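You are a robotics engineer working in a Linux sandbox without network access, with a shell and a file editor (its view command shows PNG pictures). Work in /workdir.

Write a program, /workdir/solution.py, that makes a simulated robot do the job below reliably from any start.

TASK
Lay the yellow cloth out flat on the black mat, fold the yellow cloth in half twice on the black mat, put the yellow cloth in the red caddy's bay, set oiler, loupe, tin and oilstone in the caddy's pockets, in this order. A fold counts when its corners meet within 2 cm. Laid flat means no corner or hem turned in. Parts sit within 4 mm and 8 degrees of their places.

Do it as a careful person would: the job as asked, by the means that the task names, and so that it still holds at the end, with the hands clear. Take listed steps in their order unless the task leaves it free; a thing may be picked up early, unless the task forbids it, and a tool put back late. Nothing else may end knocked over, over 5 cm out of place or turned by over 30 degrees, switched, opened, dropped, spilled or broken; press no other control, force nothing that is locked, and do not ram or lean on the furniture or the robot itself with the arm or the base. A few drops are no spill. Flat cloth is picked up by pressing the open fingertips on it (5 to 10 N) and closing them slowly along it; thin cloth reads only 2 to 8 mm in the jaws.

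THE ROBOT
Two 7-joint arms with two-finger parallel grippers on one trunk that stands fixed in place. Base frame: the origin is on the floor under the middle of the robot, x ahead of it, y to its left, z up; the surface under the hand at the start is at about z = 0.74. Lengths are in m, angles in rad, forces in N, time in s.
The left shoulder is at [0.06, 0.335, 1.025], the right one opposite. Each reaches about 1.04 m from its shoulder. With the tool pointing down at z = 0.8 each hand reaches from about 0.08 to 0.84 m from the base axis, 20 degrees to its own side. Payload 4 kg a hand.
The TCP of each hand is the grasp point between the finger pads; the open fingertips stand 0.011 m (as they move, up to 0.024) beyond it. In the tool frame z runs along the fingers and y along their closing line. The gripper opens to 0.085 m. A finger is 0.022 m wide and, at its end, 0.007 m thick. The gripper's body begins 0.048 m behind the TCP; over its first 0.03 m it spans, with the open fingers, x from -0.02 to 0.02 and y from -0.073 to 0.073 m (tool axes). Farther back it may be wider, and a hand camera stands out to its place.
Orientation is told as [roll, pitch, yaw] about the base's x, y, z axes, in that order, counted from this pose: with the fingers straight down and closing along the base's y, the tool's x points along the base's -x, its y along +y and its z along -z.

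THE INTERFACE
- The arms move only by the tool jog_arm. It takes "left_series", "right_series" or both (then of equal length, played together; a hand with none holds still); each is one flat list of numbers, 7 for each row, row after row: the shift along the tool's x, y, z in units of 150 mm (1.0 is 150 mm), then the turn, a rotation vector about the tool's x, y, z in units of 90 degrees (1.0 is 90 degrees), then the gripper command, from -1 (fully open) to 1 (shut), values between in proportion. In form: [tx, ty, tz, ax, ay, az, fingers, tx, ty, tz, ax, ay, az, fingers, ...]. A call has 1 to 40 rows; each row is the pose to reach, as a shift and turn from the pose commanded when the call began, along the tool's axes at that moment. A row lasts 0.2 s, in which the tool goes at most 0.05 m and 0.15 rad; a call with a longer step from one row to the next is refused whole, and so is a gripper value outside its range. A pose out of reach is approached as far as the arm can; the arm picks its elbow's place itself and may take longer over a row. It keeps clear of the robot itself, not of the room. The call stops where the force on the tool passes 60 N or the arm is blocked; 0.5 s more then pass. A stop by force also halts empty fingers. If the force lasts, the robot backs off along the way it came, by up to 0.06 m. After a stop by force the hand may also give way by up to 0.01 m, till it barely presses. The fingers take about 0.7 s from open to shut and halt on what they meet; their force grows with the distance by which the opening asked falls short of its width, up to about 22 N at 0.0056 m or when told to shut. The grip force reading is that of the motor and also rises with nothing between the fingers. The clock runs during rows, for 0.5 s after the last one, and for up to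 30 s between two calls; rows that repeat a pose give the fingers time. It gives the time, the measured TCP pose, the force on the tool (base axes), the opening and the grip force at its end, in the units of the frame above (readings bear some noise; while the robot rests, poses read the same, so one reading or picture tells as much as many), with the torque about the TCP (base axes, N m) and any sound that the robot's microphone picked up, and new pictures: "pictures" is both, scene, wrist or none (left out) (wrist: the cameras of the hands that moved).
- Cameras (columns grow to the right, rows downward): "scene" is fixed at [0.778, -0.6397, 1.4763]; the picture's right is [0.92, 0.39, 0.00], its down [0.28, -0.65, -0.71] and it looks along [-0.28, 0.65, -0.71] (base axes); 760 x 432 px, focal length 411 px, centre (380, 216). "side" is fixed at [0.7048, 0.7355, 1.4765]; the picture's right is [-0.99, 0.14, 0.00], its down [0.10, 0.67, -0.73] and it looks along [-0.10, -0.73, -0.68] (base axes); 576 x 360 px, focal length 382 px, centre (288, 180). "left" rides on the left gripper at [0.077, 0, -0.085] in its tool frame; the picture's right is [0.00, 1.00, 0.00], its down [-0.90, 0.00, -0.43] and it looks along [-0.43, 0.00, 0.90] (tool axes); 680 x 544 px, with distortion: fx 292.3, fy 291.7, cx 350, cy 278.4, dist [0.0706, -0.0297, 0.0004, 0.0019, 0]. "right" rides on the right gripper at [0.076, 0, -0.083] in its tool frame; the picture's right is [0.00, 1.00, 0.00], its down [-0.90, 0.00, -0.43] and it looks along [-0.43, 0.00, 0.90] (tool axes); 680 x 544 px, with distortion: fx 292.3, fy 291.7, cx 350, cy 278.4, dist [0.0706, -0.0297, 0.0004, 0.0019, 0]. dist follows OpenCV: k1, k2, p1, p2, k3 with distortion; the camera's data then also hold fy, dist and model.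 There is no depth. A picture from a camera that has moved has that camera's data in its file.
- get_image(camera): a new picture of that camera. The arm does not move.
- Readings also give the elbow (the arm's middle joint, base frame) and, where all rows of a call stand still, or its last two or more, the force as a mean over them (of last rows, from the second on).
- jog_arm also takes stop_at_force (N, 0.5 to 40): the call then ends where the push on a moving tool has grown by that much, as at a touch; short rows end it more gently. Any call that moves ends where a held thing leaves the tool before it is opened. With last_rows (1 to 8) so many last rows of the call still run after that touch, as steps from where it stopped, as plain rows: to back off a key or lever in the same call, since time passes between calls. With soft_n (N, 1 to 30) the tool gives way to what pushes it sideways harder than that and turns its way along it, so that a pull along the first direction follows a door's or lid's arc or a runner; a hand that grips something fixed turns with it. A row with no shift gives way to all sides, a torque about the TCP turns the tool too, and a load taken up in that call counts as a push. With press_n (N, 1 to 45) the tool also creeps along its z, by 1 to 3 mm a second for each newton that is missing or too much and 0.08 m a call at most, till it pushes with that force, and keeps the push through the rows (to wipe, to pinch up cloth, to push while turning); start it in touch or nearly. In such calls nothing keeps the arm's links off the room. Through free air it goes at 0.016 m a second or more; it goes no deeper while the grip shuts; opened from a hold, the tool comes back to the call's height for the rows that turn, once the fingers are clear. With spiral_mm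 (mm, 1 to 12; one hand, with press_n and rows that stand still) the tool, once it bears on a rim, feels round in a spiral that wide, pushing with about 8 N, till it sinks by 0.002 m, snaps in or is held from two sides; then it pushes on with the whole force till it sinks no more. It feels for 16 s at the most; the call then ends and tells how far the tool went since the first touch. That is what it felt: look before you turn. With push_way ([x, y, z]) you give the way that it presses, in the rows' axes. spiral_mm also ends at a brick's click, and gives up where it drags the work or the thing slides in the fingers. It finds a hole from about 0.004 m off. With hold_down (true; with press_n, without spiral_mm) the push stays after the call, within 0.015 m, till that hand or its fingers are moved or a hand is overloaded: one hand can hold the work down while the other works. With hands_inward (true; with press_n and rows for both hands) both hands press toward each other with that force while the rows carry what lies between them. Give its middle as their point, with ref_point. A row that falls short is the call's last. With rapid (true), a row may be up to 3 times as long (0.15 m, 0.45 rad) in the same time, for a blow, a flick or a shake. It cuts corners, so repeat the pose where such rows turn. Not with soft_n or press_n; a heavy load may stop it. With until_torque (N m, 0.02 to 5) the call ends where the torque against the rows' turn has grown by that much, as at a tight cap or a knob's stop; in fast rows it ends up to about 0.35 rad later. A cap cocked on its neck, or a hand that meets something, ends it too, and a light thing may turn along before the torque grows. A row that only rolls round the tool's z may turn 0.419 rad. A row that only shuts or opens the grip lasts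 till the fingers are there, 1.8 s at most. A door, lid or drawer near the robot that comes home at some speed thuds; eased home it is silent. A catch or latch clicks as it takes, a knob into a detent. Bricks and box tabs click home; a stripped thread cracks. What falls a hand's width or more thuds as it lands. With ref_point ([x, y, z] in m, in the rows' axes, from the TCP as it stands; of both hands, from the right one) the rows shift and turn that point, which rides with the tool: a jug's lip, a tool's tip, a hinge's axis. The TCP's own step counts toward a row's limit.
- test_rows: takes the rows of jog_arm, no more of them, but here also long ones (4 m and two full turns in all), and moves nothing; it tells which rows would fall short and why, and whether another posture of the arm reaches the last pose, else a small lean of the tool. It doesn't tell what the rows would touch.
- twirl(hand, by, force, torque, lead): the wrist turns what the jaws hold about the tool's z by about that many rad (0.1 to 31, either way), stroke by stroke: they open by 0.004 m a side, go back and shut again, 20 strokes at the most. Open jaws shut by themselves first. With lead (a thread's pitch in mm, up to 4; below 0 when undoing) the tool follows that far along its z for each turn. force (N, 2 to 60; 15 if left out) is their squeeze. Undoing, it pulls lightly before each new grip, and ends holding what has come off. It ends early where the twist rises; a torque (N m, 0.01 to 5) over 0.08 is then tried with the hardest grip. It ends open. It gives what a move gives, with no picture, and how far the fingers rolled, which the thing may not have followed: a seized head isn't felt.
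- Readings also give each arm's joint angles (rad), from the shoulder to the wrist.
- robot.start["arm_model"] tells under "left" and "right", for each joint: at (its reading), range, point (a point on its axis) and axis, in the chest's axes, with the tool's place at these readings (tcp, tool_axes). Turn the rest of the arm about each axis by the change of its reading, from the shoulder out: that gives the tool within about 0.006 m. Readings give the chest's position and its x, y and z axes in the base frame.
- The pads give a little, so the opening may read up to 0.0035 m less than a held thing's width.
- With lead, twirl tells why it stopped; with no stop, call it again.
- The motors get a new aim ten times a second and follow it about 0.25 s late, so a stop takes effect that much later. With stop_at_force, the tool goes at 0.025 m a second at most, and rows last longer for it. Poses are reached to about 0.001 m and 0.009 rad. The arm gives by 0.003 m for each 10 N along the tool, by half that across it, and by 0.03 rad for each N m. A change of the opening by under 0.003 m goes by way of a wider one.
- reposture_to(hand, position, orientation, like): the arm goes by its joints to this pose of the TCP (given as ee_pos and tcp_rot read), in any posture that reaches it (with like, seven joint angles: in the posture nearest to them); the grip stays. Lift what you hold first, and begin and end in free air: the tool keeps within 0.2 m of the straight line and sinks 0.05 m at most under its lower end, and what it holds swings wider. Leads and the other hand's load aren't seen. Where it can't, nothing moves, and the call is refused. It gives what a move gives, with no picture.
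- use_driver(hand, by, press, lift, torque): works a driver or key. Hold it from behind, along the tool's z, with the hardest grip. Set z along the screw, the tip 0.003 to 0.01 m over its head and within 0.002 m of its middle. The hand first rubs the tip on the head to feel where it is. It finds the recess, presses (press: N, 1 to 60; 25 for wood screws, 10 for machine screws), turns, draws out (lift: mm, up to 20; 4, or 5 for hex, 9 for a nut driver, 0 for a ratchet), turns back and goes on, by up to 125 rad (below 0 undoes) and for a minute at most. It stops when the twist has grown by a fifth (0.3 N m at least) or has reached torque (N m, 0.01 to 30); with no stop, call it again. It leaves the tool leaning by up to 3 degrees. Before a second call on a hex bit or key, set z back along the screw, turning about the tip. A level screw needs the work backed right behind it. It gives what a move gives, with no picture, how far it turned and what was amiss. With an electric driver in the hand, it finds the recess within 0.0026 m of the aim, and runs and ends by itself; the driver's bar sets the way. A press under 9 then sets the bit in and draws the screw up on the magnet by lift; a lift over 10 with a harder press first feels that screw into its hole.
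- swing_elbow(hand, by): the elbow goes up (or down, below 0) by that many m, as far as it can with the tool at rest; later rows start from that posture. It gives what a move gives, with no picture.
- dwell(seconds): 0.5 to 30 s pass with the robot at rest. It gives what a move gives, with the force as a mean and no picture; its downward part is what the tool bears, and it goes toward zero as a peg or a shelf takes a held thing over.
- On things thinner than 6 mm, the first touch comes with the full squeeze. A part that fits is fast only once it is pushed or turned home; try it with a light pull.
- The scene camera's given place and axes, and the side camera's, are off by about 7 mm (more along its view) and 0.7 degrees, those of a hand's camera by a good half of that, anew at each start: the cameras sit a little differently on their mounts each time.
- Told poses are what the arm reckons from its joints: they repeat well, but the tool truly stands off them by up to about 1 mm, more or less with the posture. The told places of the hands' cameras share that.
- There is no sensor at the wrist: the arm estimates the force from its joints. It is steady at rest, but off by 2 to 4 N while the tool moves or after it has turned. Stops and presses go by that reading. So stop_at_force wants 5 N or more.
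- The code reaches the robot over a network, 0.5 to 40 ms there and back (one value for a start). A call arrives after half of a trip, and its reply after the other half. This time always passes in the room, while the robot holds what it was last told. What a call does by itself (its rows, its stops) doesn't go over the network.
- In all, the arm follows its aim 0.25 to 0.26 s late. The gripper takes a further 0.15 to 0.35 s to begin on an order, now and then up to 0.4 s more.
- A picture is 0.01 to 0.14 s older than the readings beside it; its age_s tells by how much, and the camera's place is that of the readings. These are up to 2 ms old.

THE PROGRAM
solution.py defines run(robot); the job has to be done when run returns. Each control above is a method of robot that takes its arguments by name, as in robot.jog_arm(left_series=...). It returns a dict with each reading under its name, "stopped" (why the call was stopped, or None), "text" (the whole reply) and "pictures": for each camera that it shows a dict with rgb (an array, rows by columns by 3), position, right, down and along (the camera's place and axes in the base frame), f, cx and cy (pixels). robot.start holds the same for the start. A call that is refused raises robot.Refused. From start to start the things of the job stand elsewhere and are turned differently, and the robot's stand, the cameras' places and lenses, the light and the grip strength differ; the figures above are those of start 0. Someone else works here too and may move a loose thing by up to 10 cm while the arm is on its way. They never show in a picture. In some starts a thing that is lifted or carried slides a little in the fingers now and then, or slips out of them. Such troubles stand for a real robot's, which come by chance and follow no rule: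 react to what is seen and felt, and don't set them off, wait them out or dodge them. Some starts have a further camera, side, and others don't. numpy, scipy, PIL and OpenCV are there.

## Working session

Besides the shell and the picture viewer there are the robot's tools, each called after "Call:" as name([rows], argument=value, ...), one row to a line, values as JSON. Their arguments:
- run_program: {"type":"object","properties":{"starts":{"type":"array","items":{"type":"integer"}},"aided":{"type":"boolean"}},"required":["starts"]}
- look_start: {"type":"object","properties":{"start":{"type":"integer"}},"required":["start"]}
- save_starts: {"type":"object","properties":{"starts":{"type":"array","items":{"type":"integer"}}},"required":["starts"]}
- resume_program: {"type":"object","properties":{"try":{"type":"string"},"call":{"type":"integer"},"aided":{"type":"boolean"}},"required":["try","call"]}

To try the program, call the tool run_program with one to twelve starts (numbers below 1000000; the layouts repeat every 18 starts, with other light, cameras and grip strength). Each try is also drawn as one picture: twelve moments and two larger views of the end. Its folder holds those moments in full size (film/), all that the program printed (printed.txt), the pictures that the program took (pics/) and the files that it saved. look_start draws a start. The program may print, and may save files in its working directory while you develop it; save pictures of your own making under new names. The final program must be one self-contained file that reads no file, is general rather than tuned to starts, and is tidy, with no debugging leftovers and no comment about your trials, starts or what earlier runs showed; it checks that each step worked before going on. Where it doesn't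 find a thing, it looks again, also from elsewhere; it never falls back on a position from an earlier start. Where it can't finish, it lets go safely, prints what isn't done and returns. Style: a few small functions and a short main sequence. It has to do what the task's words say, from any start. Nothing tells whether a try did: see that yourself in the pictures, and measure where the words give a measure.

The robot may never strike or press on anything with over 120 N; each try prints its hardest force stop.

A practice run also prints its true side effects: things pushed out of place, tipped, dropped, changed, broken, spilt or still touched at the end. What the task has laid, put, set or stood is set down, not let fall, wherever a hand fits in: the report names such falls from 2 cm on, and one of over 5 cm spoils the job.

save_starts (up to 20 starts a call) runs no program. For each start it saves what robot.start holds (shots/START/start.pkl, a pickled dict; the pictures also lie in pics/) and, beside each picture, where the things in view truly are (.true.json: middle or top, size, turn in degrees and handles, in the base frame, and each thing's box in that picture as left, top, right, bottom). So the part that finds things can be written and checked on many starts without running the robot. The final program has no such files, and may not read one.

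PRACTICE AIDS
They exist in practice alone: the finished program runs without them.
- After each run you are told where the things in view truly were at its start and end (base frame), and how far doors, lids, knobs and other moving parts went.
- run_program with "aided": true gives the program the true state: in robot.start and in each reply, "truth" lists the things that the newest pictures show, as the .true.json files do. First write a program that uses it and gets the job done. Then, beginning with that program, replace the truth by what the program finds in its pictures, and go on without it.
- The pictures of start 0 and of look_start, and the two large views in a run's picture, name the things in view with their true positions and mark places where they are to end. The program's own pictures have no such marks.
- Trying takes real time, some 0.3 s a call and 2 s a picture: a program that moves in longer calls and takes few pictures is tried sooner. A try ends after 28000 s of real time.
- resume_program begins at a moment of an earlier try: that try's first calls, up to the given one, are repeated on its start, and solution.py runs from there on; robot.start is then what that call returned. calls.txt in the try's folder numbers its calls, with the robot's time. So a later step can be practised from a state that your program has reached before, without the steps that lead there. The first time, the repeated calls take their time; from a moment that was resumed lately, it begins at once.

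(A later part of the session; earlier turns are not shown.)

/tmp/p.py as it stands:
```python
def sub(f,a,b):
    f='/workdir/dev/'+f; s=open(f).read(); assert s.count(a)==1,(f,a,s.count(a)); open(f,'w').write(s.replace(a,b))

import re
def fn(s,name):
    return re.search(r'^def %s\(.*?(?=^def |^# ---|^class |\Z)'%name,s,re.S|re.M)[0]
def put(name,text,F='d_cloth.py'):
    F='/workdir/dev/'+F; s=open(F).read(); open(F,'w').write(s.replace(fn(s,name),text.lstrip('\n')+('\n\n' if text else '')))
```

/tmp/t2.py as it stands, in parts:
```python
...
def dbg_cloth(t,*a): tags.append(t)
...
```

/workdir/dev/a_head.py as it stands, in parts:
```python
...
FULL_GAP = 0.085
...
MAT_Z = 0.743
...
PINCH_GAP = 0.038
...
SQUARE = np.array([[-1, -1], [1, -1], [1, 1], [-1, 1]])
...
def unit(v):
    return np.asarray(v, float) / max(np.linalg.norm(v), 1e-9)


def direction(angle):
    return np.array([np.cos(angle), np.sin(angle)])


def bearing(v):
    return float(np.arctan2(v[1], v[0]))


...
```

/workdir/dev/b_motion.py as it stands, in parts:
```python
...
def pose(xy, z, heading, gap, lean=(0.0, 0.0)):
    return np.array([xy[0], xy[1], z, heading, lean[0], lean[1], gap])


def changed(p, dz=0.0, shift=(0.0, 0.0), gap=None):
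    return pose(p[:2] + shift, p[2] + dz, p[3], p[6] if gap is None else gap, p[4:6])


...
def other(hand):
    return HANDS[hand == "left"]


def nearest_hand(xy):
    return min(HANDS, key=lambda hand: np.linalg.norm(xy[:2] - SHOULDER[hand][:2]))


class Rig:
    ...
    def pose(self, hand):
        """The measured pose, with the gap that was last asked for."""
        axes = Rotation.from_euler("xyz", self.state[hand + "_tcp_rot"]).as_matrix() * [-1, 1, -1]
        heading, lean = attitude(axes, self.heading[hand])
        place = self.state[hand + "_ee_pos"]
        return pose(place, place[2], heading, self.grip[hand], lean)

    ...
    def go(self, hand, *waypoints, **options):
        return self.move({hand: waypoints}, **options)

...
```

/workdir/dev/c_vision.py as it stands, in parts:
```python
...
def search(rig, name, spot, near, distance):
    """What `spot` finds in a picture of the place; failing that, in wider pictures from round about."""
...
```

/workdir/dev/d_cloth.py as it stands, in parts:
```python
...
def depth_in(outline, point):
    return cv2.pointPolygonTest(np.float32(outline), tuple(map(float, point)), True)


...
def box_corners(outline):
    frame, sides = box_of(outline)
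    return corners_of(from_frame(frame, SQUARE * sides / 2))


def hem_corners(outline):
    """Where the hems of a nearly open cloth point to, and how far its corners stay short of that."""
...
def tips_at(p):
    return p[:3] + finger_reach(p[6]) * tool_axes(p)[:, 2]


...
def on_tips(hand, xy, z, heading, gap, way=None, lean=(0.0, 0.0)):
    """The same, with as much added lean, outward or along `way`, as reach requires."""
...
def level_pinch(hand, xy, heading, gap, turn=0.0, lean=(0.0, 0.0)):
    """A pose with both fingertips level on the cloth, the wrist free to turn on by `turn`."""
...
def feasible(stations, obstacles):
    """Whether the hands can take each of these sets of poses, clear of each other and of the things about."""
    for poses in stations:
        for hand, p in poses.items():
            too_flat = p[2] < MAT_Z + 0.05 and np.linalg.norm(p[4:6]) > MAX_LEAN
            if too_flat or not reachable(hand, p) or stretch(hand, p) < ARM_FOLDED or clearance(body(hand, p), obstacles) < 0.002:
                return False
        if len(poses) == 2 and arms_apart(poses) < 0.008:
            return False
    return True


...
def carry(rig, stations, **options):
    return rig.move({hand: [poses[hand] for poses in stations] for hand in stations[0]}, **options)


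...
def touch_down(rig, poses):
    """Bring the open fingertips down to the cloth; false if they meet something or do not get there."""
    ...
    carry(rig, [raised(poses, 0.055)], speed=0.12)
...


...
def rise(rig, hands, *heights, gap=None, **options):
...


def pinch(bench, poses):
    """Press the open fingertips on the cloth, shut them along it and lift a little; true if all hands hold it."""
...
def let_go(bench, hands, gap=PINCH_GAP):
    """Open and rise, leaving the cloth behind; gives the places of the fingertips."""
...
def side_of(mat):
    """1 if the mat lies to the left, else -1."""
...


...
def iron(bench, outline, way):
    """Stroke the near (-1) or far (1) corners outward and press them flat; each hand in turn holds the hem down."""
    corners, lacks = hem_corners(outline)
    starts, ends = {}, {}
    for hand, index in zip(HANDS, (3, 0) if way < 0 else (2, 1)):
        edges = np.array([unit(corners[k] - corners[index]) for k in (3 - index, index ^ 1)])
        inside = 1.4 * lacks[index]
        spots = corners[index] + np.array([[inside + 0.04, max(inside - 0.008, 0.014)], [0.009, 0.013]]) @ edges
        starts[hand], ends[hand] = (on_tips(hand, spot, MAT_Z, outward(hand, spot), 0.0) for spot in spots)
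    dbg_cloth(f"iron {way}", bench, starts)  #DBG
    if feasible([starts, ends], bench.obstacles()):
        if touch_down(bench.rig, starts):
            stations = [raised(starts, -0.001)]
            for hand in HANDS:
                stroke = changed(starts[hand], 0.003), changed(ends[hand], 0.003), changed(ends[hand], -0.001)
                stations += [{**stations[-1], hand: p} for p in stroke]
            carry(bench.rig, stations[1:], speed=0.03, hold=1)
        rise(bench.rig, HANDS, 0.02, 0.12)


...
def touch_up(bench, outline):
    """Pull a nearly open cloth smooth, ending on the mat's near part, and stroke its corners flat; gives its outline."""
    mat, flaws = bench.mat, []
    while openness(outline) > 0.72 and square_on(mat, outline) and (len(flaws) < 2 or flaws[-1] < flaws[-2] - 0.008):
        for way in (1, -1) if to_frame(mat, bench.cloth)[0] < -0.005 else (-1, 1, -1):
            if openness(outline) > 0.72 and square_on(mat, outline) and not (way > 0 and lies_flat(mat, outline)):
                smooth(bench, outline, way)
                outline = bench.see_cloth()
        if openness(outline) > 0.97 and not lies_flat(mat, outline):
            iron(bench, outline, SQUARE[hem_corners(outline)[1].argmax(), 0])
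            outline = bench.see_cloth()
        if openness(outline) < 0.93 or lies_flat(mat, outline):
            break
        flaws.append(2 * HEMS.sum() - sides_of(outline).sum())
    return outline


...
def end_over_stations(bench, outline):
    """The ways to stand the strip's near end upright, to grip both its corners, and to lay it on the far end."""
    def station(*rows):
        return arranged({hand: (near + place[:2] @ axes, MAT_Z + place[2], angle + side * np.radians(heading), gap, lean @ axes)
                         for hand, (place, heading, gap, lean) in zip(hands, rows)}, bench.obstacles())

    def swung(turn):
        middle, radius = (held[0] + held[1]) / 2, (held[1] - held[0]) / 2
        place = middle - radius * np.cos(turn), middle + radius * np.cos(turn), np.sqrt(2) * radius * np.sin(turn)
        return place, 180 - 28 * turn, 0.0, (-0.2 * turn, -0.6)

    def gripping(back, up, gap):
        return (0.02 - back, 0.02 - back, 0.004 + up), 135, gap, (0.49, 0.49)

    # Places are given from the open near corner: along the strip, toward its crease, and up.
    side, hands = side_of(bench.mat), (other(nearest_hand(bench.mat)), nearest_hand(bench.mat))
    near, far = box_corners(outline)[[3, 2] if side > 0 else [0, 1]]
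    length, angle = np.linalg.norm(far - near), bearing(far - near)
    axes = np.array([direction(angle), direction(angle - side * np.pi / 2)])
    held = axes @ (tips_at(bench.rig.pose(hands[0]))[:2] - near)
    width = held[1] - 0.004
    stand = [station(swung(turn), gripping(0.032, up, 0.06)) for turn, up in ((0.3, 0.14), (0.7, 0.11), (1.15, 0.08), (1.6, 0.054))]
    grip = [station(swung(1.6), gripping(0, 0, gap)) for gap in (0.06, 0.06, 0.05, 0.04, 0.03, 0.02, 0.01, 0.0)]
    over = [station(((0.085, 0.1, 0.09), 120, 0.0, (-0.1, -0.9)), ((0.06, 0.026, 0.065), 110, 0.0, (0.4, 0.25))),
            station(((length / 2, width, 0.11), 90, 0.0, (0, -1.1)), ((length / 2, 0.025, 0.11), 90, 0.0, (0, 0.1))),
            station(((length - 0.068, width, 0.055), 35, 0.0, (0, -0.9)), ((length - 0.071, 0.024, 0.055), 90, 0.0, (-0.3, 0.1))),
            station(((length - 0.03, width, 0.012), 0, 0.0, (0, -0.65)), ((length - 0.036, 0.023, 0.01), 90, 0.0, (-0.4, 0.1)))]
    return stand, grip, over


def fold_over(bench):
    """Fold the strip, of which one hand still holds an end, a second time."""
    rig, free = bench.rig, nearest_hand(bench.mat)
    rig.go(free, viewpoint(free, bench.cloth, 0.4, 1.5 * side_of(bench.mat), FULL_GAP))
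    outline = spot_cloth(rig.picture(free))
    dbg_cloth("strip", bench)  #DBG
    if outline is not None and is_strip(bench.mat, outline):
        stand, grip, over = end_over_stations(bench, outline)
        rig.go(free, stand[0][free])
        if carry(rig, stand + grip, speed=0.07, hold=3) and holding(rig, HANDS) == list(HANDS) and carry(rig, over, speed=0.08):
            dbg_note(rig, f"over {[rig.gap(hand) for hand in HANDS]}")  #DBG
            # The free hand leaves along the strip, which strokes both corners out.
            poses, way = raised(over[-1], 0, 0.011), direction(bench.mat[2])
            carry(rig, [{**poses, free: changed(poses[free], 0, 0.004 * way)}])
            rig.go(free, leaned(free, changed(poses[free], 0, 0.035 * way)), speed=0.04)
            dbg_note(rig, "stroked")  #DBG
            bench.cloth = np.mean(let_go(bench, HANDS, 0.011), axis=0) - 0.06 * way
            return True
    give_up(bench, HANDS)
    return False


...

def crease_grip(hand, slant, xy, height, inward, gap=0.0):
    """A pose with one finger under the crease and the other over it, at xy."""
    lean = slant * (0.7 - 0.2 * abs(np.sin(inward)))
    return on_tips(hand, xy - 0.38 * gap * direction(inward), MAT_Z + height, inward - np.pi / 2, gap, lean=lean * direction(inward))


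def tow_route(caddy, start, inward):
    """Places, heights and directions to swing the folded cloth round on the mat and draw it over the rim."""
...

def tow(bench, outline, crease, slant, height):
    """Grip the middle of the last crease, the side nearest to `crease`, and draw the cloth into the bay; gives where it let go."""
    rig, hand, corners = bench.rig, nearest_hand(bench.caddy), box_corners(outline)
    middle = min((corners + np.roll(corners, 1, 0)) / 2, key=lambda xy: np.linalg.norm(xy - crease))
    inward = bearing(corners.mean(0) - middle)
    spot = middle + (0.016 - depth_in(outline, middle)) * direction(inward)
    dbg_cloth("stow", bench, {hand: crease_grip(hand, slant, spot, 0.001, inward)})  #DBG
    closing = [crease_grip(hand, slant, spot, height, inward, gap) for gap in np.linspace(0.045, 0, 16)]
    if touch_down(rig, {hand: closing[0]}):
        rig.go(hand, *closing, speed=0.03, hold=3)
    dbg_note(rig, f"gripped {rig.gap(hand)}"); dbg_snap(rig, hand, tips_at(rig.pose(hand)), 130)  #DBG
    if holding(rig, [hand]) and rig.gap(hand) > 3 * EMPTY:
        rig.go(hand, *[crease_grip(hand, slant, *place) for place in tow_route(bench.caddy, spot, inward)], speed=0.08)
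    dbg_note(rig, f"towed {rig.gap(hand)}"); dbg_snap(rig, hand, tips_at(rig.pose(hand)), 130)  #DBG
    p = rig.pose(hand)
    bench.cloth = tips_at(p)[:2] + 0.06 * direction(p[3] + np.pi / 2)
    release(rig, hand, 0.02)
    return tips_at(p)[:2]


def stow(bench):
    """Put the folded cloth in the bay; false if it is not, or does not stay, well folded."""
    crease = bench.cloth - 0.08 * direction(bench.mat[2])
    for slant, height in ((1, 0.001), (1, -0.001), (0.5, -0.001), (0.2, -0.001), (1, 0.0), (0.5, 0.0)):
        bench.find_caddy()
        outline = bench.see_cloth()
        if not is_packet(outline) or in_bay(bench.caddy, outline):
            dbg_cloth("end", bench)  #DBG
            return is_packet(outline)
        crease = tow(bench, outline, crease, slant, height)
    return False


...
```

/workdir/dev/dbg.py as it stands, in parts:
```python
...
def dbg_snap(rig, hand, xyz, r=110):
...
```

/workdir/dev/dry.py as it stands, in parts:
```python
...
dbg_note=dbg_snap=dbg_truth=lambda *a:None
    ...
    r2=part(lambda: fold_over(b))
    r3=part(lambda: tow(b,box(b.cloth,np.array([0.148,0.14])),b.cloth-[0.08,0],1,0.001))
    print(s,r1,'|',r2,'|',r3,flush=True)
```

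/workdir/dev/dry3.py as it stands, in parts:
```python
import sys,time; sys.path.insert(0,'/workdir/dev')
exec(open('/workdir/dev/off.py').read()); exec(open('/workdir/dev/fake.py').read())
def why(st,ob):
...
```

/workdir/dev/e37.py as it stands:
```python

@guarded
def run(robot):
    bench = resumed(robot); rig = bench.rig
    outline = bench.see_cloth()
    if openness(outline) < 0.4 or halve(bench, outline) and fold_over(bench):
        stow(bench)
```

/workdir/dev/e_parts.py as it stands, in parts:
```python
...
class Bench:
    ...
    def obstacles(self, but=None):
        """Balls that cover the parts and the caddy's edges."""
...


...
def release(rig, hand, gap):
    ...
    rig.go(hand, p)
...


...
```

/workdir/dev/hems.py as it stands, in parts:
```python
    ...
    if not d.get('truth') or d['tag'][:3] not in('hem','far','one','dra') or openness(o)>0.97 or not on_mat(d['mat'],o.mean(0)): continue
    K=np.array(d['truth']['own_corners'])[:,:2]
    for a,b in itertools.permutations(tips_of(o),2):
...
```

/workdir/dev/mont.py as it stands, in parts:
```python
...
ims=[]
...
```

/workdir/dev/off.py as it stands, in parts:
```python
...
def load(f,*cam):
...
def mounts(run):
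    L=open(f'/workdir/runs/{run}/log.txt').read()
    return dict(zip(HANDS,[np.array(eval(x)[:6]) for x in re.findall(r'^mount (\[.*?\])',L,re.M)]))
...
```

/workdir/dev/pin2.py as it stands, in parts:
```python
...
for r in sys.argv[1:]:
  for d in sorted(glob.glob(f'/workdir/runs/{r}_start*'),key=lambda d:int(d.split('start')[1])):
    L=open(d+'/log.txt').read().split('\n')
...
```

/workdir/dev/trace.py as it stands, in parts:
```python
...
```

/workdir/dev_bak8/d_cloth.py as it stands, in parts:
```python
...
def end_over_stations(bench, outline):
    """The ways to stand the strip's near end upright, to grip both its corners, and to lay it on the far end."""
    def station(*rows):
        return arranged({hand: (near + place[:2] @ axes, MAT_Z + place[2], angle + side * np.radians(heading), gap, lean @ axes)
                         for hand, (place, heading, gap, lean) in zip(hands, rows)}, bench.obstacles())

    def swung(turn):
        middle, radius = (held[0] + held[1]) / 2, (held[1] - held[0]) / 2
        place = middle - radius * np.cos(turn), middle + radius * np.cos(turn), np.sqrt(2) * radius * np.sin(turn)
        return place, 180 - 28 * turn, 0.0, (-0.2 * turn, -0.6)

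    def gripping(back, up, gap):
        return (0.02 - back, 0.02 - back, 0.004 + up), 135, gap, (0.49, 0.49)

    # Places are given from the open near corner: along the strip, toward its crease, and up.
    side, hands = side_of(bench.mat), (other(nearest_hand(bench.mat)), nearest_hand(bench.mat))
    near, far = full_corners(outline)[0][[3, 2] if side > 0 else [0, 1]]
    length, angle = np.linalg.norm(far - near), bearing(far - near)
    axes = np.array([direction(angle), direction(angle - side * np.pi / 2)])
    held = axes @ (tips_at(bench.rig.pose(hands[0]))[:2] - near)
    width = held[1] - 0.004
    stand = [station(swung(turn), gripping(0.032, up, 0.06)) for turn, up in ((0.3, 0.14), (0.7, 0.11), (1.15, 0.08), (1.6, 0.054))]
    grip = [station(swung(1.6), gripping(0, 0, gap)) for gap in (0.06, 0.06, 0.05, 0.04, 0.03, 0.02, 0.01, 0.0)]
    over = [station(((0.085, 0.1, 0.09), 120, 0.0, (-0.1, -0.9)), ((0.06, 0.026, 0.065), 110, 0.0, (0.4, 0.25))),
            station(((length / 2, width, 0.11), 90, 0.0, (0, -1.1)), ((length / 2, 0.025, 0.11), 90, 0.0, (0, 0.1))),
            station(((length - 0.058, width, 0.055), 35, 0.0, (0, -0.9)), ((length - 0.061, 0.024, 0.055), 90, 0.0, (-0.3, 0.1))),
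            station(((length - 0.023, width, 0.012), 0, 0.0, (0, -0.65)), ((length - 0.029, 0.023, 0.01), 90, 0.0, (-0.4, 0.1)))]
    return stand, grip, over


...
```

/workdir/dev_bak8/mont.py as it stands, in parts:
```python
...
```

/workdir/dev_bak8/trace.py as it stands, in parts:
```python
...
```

```bash
cd /workdir; cat > /tmp/t3.py <<'E'
exec(open('/workdir/dev/off.py').read())
for r in ('108','100','101','102'):
  for d in sorted(glob.glob(f'/workdir/runs/{r}_start*'),key=lambda d:int(d.split('start')[1])):
    Ps=[pickle.load(open(f,'rb')) for f in sorted(glob.glob(d+'/d*.pkl'))]
    L=open(d+'/log.txt').read()
    for P,Q in zip(Ps,Ps[1:]):
        if P['tag']=='fold1' and Q['tag']=='strip' and P['mat'][1]>0:
            K=np.array(P['truth']['own_corners']); o=np.argsort(2*K[:,0]+K[:,1]); K=K[o]; S=np.array(Q['truth']['own_corners'])[o]*1000
            H=hem_corners(P['outline'])[0][[0,3,1,2]]; O=P['outline']; out=''
            m=re.search(r'#%d\n(?:.*\n)*?(.*press_n.*)\n(?!.*press_n)'%P['call'],L)[1]
            for i,h in ((0,'right'),(2,'left')):
                t=tips_at(P['poses'][h]); a=tips_at(np.r_[eval(re.search(r'\| %s (\[.*?\])'%h[0],m)[1]),0.0]); F=eval(re.search(r'\| %s .*?F=(\[.*?\])'%h[0],m)[1])
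                row=O[np.abs(O[:,0]-(t[0]+(0.035 if i==0 else -0.035)))<0.004][:,1]
                out+=' | %4d  true %3d (z %2d %2d) hem %3d row %3d act %2d F %4.1f'%((S[i+1]-S[i])[1],*np.round([(t[1]-K[i:i+2,1].mean())*1000,*(K[i:i+2,2]*1000-743),(t[1]-H[i:i+2,1].mean())*1000,(t[1]-(row.max()+row.min())/2)*1000,(a[1]-t[1])*1000]),F[1])
            print(d[14:].replace('_start','s').ljust(6),'W%d'%(abs(K[1,1]-K[0,1])*1000),out)
E
python3 /tmp/t3.py
```

```text
108s36 W288  |   -6  true   5 (z  1 15) hem   4 row   0 act  1 F -3.6 |    6  true   1 (z 12 11) hem   1 row   1 act -1 F  2.2
108s38 W294  |   -2  true  -2 (z  1  6) hem  -1 row   0 act  1 F -0.4 |    7  true   4 (z  5  1) hem   0 row   0 act  0 F -1.1
108s38 W272  |    3  true   1 (z  2  6) hem   1 row   1 act  1 F  0.2 |    6  true   1 (z  1  4) hem   0 row   1 act  1 F  2.9
108s40 W273  |    5  true   0 (z  8  1) hem   0 row   0 act  5 F  2.0 |  -17  true  -1 (z  1  1) hem   0 row   0 act  0 F  2.7
108s44 W274  |    8  true   0 (z  5  1) hem  -2 row  -1 act  3 F  2.0 |  -12  true   2 (z  1  1) hem   1 row   1 act -4 F  0.7
108s44 W293  |   -2  true   2 (z  9 12) hem   1 row   1 act  0 F -2.6 |    7  true  -1 (z 15  1) hem  -1 row  -1 act -1 F -0.8
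108s47 W295  |   11  true   2 (z  5  5) hem  -2 row  -1 act  3 F  2.5 |    3  true  -1 (z  5  1) hem  -1 row   0 act  1 F  0.0
108s47 W273  |    6  true   0 (z  1  5) hem   0 row   0 act  1 F -0.3 |   21  true   0 (z  8  1) hem  -2 row   0 act  0 F  0.9
108s49 W275  |    1  true  -4 (z 13  2) hem   1 row   1 act  1 F -2.4 |    4  true   4 (z  5  2) hem   1 row   0 act -2 F -0.5
108s49 W274  |    5  true  -2 (z  1  2) hem   1 row   0 act  2 F  4.0 |    4  true  -3 (z  1  1) hem  -3 row  -1 act -1 F -2.1
108s50 W275  |    4  true  -2 (z  8  1) hem  -1 row  -1 act  5 F  1.2 |    2  true  -1 (z  2  1) hem   0 row   0 act -3 F -1.6
108s50 W273  |  -10  true   0 (z  6  1) hem  -2 row  -1 act  0 F -3.3 |   28  true  -3 (z  3  3) hem   2 row   0 act -2 F  1.5
108s51 W273  |   -2  true   1 (z  3 10) hem  -1 row   0 act  0 F -1.8 |    7  true   2 (z  1  2) hem   0 row   1 act -1 F  0.6
108s52 W294  |    0  true  -4 (z  1  3) hem  -2 row  -1 act  0 F -3.2 |    3  true   7 (z  1 16) hem   4 row   0 act  0 F -1.2
108s52 W270  |  -18  true  -1 (z  1  8) hem   0 row   0 act  0 F -3.4 |  -18  true   6 (z  3  2) hem   0 row   0 act  0 F  1.8
100s0  W292  |    4  true   0 (z  1  3) hem  -1 row   0 act  3 F  0.5 |   17  true  -6 (z  1  9) hem   2 row   1 act -1 F -0.1
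100s1  W284  |    3  true  -3 (z 17  1) hem   2 row   1 act  1 F -2.3 |    7  true  -6 (z 18  4) hem  -1 row  -1 act  0 F  0.4
100s2  W294  |   10  true   2 (z  7  6) hem  -1 row   0 act  1 F  0.8 |    9  true   0 (z 10  3) hem   2 row   1 act -3 F -0.4
100s3  W272  |   12  true   2 (z  2  1) hem   2 row   2 act  1 F -0.8 |    3  true  -2 (z  1  1) hem   0 row   0 act  0 F  0.1
100s5  W274  |   -1  true   2 (z  3  4) hem   2 row   0 act  1 F -1.8 |   -6  true   6 (z  7 15) hem   0 row   0 act  3 F  3.1
100s6  W269  |   17  true  -2 (z  1 16) hem   1 row   0 act  4 F  1.3 |   31  true  -6 (z 13  5) hem   0 row   1 act -2 F  0.1
100s6  W289  |    5  true   4 (z  3  1) hem   0 row  -1 act  1 F -1.3 |    5  true  -1 (z  1  1) hem  -1 row   0 act -1 F -0.7
100s8  W294  |    0  true   0 (z  6  3) hem   0 row   0 act  1 F  0.4 |   10  true  -3 (z  1  1) hem   2 row   1 act -1 F  1.2
100s9  W275  |    6  true   1 (z  1  2) hem   1 row   0 act  2 F  1.0 |    6  true  -4 (z  1  1) hem  -2 row   0 act  0 F -1.3
100s10 W274  |    9  true   1 (z  5  5) hem  -2 row  -1 act  3 F  2.7 |   18  true   2 (z  1  1) hem   1 row   1 act -4 F -2.5
101s0  W293  |    5  true   0 (z  8  2) hem  -3 row  -1 act  0 F -1.5 |   14  true  -3 (z 19  1) hem   0 row   0 act -3 F -0.1
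101s4  W271  |    5  true   1 (z  2  3) hem   1 row   1 act  3 F  1.7 |    6  true  -6 (z 13  1) hem  -2 row   0 act -3 F -2.3
101s4  W293  |   10  true   0 (z 10  1) hem   2 row   1 act  1 F -1.2 |    5  true  -1 (z  1  4) hem  -1 row   0 act -2 F -1.7
101s7  W273  |    1  true  -2 (z 14  4) hem   2 row   1 act  0 F -2.3 |   -7  true   3 (z  4 17) hem   0 row   0 act  0 F  1.0
101s9  W291  |   22  true  -1 (z  1  1) hem   4 row   2 act  4 F  0.6 |   10  true  -7 (z 10  1) hem  -3 row  -1 act  0 F  0.6
101s9  W295  |    6  true  -1 (z  7  1) hem   1 row   0 act  2 F  0.2 |    9  true  -4 (z  7  1) hem  -1 row   1 act -3 F -2.4
101s10 W291  |    5  true   2 (z  1  1) hem   0 row  -1 act  4 F  1.5 |  -23  true   2 (z  2  1) hem  -1 row   0 act -4 F -1.5
101s10 W294  |   18  true   0 (z  9  1) hem  -1 row  -1 act  0 F -1.3 |    8  true   1 (z  7  1) hem   1 row   0 act -5 F -1.6
101s11 W294  |    5  true   1 (z  6  1) hem  -1 row   0 act  0 F -1.4 |    8  true   0 (z  1  1) hem   1 row   2 act  2 F  1.9
101s13 W286  |   11  true  -6 (z  1  3) hem   0 row   1 act  1 F -1.6 |    9  true  -2 (z  8  1) hem  -4 row  -2 act -1 F  1.9
101s14 W270  |    1  true  -1 (z  1  3) hem  -2 row   0 act  2 F  0.3 |    4  true   1 (z  1  8) hem   1 row   1 act -1 F  0.5
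101s15 W291  |   13  true  -1 (z 16  1) hem   0 row   0 act -1 F -2.6 |    3  true   3 (z  7 11) hem   0 row   0 act -1 F -0.3
101s16 W290  |    3  true  -1 (z  7 11) hem   2 row   1 act -1 F -2.4 |    1  true   1 (z  1 12) hem   0 row   0 act  0 F  1.9
101s16 W287  |   16  true  -6 (z 15  1) hem  -4 row  -3 act -1 F -2.3 |    3  true   1 (z 10 13) hem   2 row   1 act -1 F  1.4
101s17 W295  |    4  true   0 (z  1  4) hem   0 row   0 act  4 F  1.3 |    5  true   1 (z  4 13) hem  -1 row   0 act -1 F  4.4
102s0  W293  |   16  true   1 (z  8  1) hem   3 row   3 act  2 F -1.0 |    0  true   6 (z  1  4) hem   6 row   4 act -2 F  0.7
102s3  W293  |   22  true   2 (z  5  1) hem   3 row   3 act  3 F  1.7 |    8  true  -1 (z  1  1) hem   2 row   4 act  0 F  0.9
102s5  W295  |  -13  true   8 (z  0  3) hem   6 row   1 act  1 F -1.7 |  -19  true   4 (z  7 11) hem   5 row   7 act  1 F  2.9
102s6  W290  |   14  true   2 (z  7  1) hem   3 row   3 act  1 F -0.1 |    7  true   6 (z  5  1) hem   4 row   5 act  2 F  2.2
102s8  W291  |    0  true   4 (z  6  6) hem   7 row   6 act -1 F -5.5 |  -20  true   7 (z  3  1) hem   5 row   4 act  2 F  3.1
102s9  W275  |    2  true   3 (z  6  3) hem   3 row   5 act  5 F  1.2 |    5  true   2 (z  3  2) hem   4 row   3 act  0 F -0.4
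102s16 W272  |    1  true   4 (z  1  4) hem   2 row   9 act  3 F  1.3 |    9  true   6 (z  1  3) hem   4 row  -1 act -2 F  1.1
```

```bash
cd /workdir; python3 - <<'E'
exec(open('/tmp/p.py').read())
put('iron','''
def iron(bench, hand, corner, way, span, height):
    """Hold the cloth down with one fingertip, `span` inside a corner, while the other strokes that corner out along `way`."""
    stroke = [{hand: changed(level_pinch(hand, corner - (span - gap / 2) * way, bearing(way) + np.pi / 2, gap, lean=0.05 * way), height)}
              for gap in np.linspace(0, span, int(span / 0.004))]
    for poses in stroke:
        poses[hand][3] = stroke[0][hand][3]
    if feasible(stroke, bench.obstacles()):
        if touch_down(bench.rig, stroke[0]):
            carry(bench.rig, stroke[:1] + stroke, speed=0.03, hold=2)
        rise(bench.rig, [hand], 0.02, 0.12)
''')
sub('d_cloth.py','''            iron(bench, outline, SQUARE[hem_corners(outline)[1].argmax(), 0])
''','''            corners, lacks = hem_corners(outline)
            corner, hand = corners[lacks.argmax()], "left" if lacks.argmax() > 1 else "right"
            dbg_cloth(f"iron {lacks.argmax()}", bench)  #DBG
            iron(bench, hand, corner, unit(corner - corners.mean(0)), min(2 * lacks.max() + 0.03, FULL_GAP), -0.0005)
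''')
s=open('/workdir/dev/d_cloth.py').read()
a=s.index("            # The free hand leaves along"); b=s.index("            return True",a)
s=s[:a]+'''            ends = let_go(bench, (free, other(free)), 0.03)
            dbg_note(rig, "over released")  #DBG
            way = direction(bearing(ends[0] - ends[1]) - side_of(bench.mat) * np.pi / 4)
            iron(bench, free, ends[0] + 0.036 * way, way, 0.06, 0.003)
            bench.cloth = ends[0] - 0.07 * way
'''+s[b:]
open('/workdir/dev/d_cloth.py','w').write(s)
sub('d_cloth.py','(length - 0.068, width, 0.055), 35, 0.0, (0, -0.9)), ((length - 0.071,','(length - 0.06, width, 0.055), 35, 0.0, (0, -0.9)), ((length - 0.063,')
sub('d_cloth.py','(length - 0.03, width, 0.012), 0, 0.0, (0, -0.65)), ((length - 0.036,','(length - 0.023, width, 0.012), 0, 0.0, (0, -0.65)), ((length - 0.029,')
put('crease_grip','')
put('tow','''
def tow(bench, outline, crease, bite):
    """Pinch the middle of the last crease, the side nearest to `crease`, and draw the cloth into the bay; gives where it let go."""
    rig, hand, corners = bench.rig, nearest_hand(bench.caddy), box_corners(outline)
    middle = min((corners + np.roll(corners, 1, 0)) / 2, key=lambda xy: np.linalg.norm(xy - crease))
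    inward = bearing(corners.mean(0) - middle)
    # One finger pins all four layers, `bite` inside the crease, while the other pushes the crease up against it.
    spot = middle + (bite - PINCH_GAP / 2 - depth_in(outline, middle)) * direction(inward)
    p = level_pinch(hand, spot, inward - np.pi / 2, PINCH_GAP, np.pi / 2 - inward, 0.08 * direction(inward))
    dbg_cloth("stow", bench, {hand: p})  #DBG
    if not pinch(bench, {hand: p}):
        return spot
    dbg_note(rig, f"grip {rig.gap(hand)}"); dbg_snap(rig, hand, tips_at(rig.pose(hand)), 130)  #DBG
    rig.go(hand, *[on_tips(hand, xy, MAT_Z + height, p[3] + turn - inward, 0.0, lean=0.5 * direction(turn))
                   for xy, height, turn in tow_route(bench.caddy, spot, inward)], speed=0.08)
    dbg_note(rig, f"over towed {rig.gap(hand)}"); dbg_snap(rig, hand, tips_at(rig.pose(hand)), 130)  #DBG
    end = tips_at(rig.pose(hand))[:2]
    bench.cloth = end + 0.06 * direction(rig.pose(hand)[3] - p[3] + inward)
    release(rig, hand, 0.02)
    return end
''')
sub('d_cloth.py','for slant, height in ((1, 0.001), (1, -0.001), (0.5, -0.001), (0.2, -0.001), (1, 0.0), (0.5, 0.0)):','for bite in (0.02, 0.026, 0.015, 0.023, 0.03, 0.018):')
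sub('d_cloth.py','crease, slant, height)\n    return False','crease, bite)\n    return False')
E
python3 dev/res.py 102_start0@216,108_start38@73,108_start51@83; dev/mk.sh /tmp/res.py dev/e37.py; sed -i 's/,b.cloth-\[0.08,0\],1,0.001)/,b.cloth-[0.08,0],0.02)/' dev/dry.py; python3 dev/dry.py 0 6 10 12
```

```text
UNDEFINED stand_back in put_cloth_away
unused: ['put_cloth_away', 'set_part', 'STATES']
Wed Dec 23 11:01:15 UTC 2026
0 True [0.016, 0.728, 0.068, 2.503, 0.034] 2s | True [0.016, 0.717, 0.032, 2.547, 0.023] 1s |  [0.23, 0.716, -0.004, 2.365, 0.04] 1s
6 True [0.014, 0.727, 0.036, 2.478, 0.044] 2s | True [0.016, 0.718, 0.012, 2.508, 0.023] 2s |  [0.236, 0.716, -0.004, 2.39, 0.04] 1s
10 True [0.013, 0.731, 0.097, 2.645, 0.051] 2s | True [0.019, 0.717, 0.087, 2.656, 0.023] 1s |  [0.043, 0.716, -0.003, 2.292, 0.041] 1s
12 True [0.011, 0.715, 0.179, 2.266, 0.039] 1s | True [0.015, 0.718, 0.109, 2.307, 0.023] 1s |  [0.236, 0.716, 0.01, 1.705, 0.048] 1s
```

Call:
resume_program(try="108_start38", call=73, aided=true)

```text
start 38: the program ran to its end; ended at 246 s after 32 calls; force stops 0; side effects: none; picture: runs/109_start38/film.png
truly, at the start (base frame, m): yellow cloth middle [0.334, -0.142, 0.759], its own corners [[0.244, -0.186, 0.741], [0.286, -0.104, 0.741], [0.374, -0.102, 0.798], [0.284, -0.217, 0.747]], 23% lying open; black mat top [0.67, 0.145, 0.743], turned -90.0 degrees; red caddy's bay top [0.732, -0.21, 0.744], turned -90.0 degrees; black loupe middle [0.393, -0.063, 0.76], turned 61.0 degrees; small oiler middle [0.48, -0.301, 0.799], turned 100.0 degrees; marking blue tin middle [0.507, -0.151, 0.756], turned 82.0 degrees; orange oilstone middle [0.417, -0.225, 0.752], turned -25.0 degrees; red caddy middle [0.7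, -0.21, 0.755], turned -90.0 degrees
truly, at the end (base frame, m): yellow cloth middle [0.697, 0.16, 0.748], its own corners [[0.768, 0.223, 0.747], [0.759, 0.226, 0.745], [0.766, 0.225, 0.744], [0.754, 0.237, 0.747]], 27% lying open; black mat top [0.67, 0.145, 0.743], turned -90.0 degrees; red caddy's bay top [0.732, -0.21, 0.744], turned -90.0 degrees; black loupe middle [0.393, -0.063, 0.76], turned 61.0 degrees; small oiler middle [0.48, -0.301, 0.799], turned 100.0 degrees; marking blue tin middle [0.507, -0.151, 0.756], turned 82.0 degrees; orange oilstone middle [0.417, -0.225, 0.752], turned -25.0 degrees; red caddy middle [0.7, -0.21, 0.755], turned -90.0 degrees; blue lead middle [0.562, -0.475, 0.746]; blue plug middle [0.682, -0.433, 0.751], turned -90.0 degrees
truly, parts that move: door lever turns from 0 (shut) to 40 (open) degrees: -0 at the start, -0 to -0 on the way, -0 at the end
```

```bash
cd /workdir; python3 dev/sum.py 109; python3 dev/trace.py 109; grep -h "PACKET\|HELD grip\|EXC\|Error" runs/109*/log.txt | cut -c1-100; python3 dev/mont.py /tmp/m.png 6 280 $(ls -tr runs/109*/[cd]*.jpg | sort -t/ -k3.2)
```

```text
start38 fold199@152 strip<10> UNWIND end<20/20>@245 @245
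== start38 #76
  fold1 -184,-171,1 -178,123,6 90,-177,5 97,111,1
  strip -180,91,1 -187,88,7 97,79,1 88,83,2
  over  65,87,11 67,84,23 93,80,1 84,85,3 | tips 66,66,12 70,-42,17
  over  77,87,7 95,78,7 93,80,1 87,82,2 | tips 68,66,134 71,-42,138
  end   82,93,4 96,79,4 94,81,1 87,82,2
PACKET? 0.268 [0.133 0.144 0.14  0.153] [0.144 0.16 ] step 0.022
PACKET? 0.268 [0.133 0.144 0.14  0.153] [0.144 0.16 ] step 0.022
```

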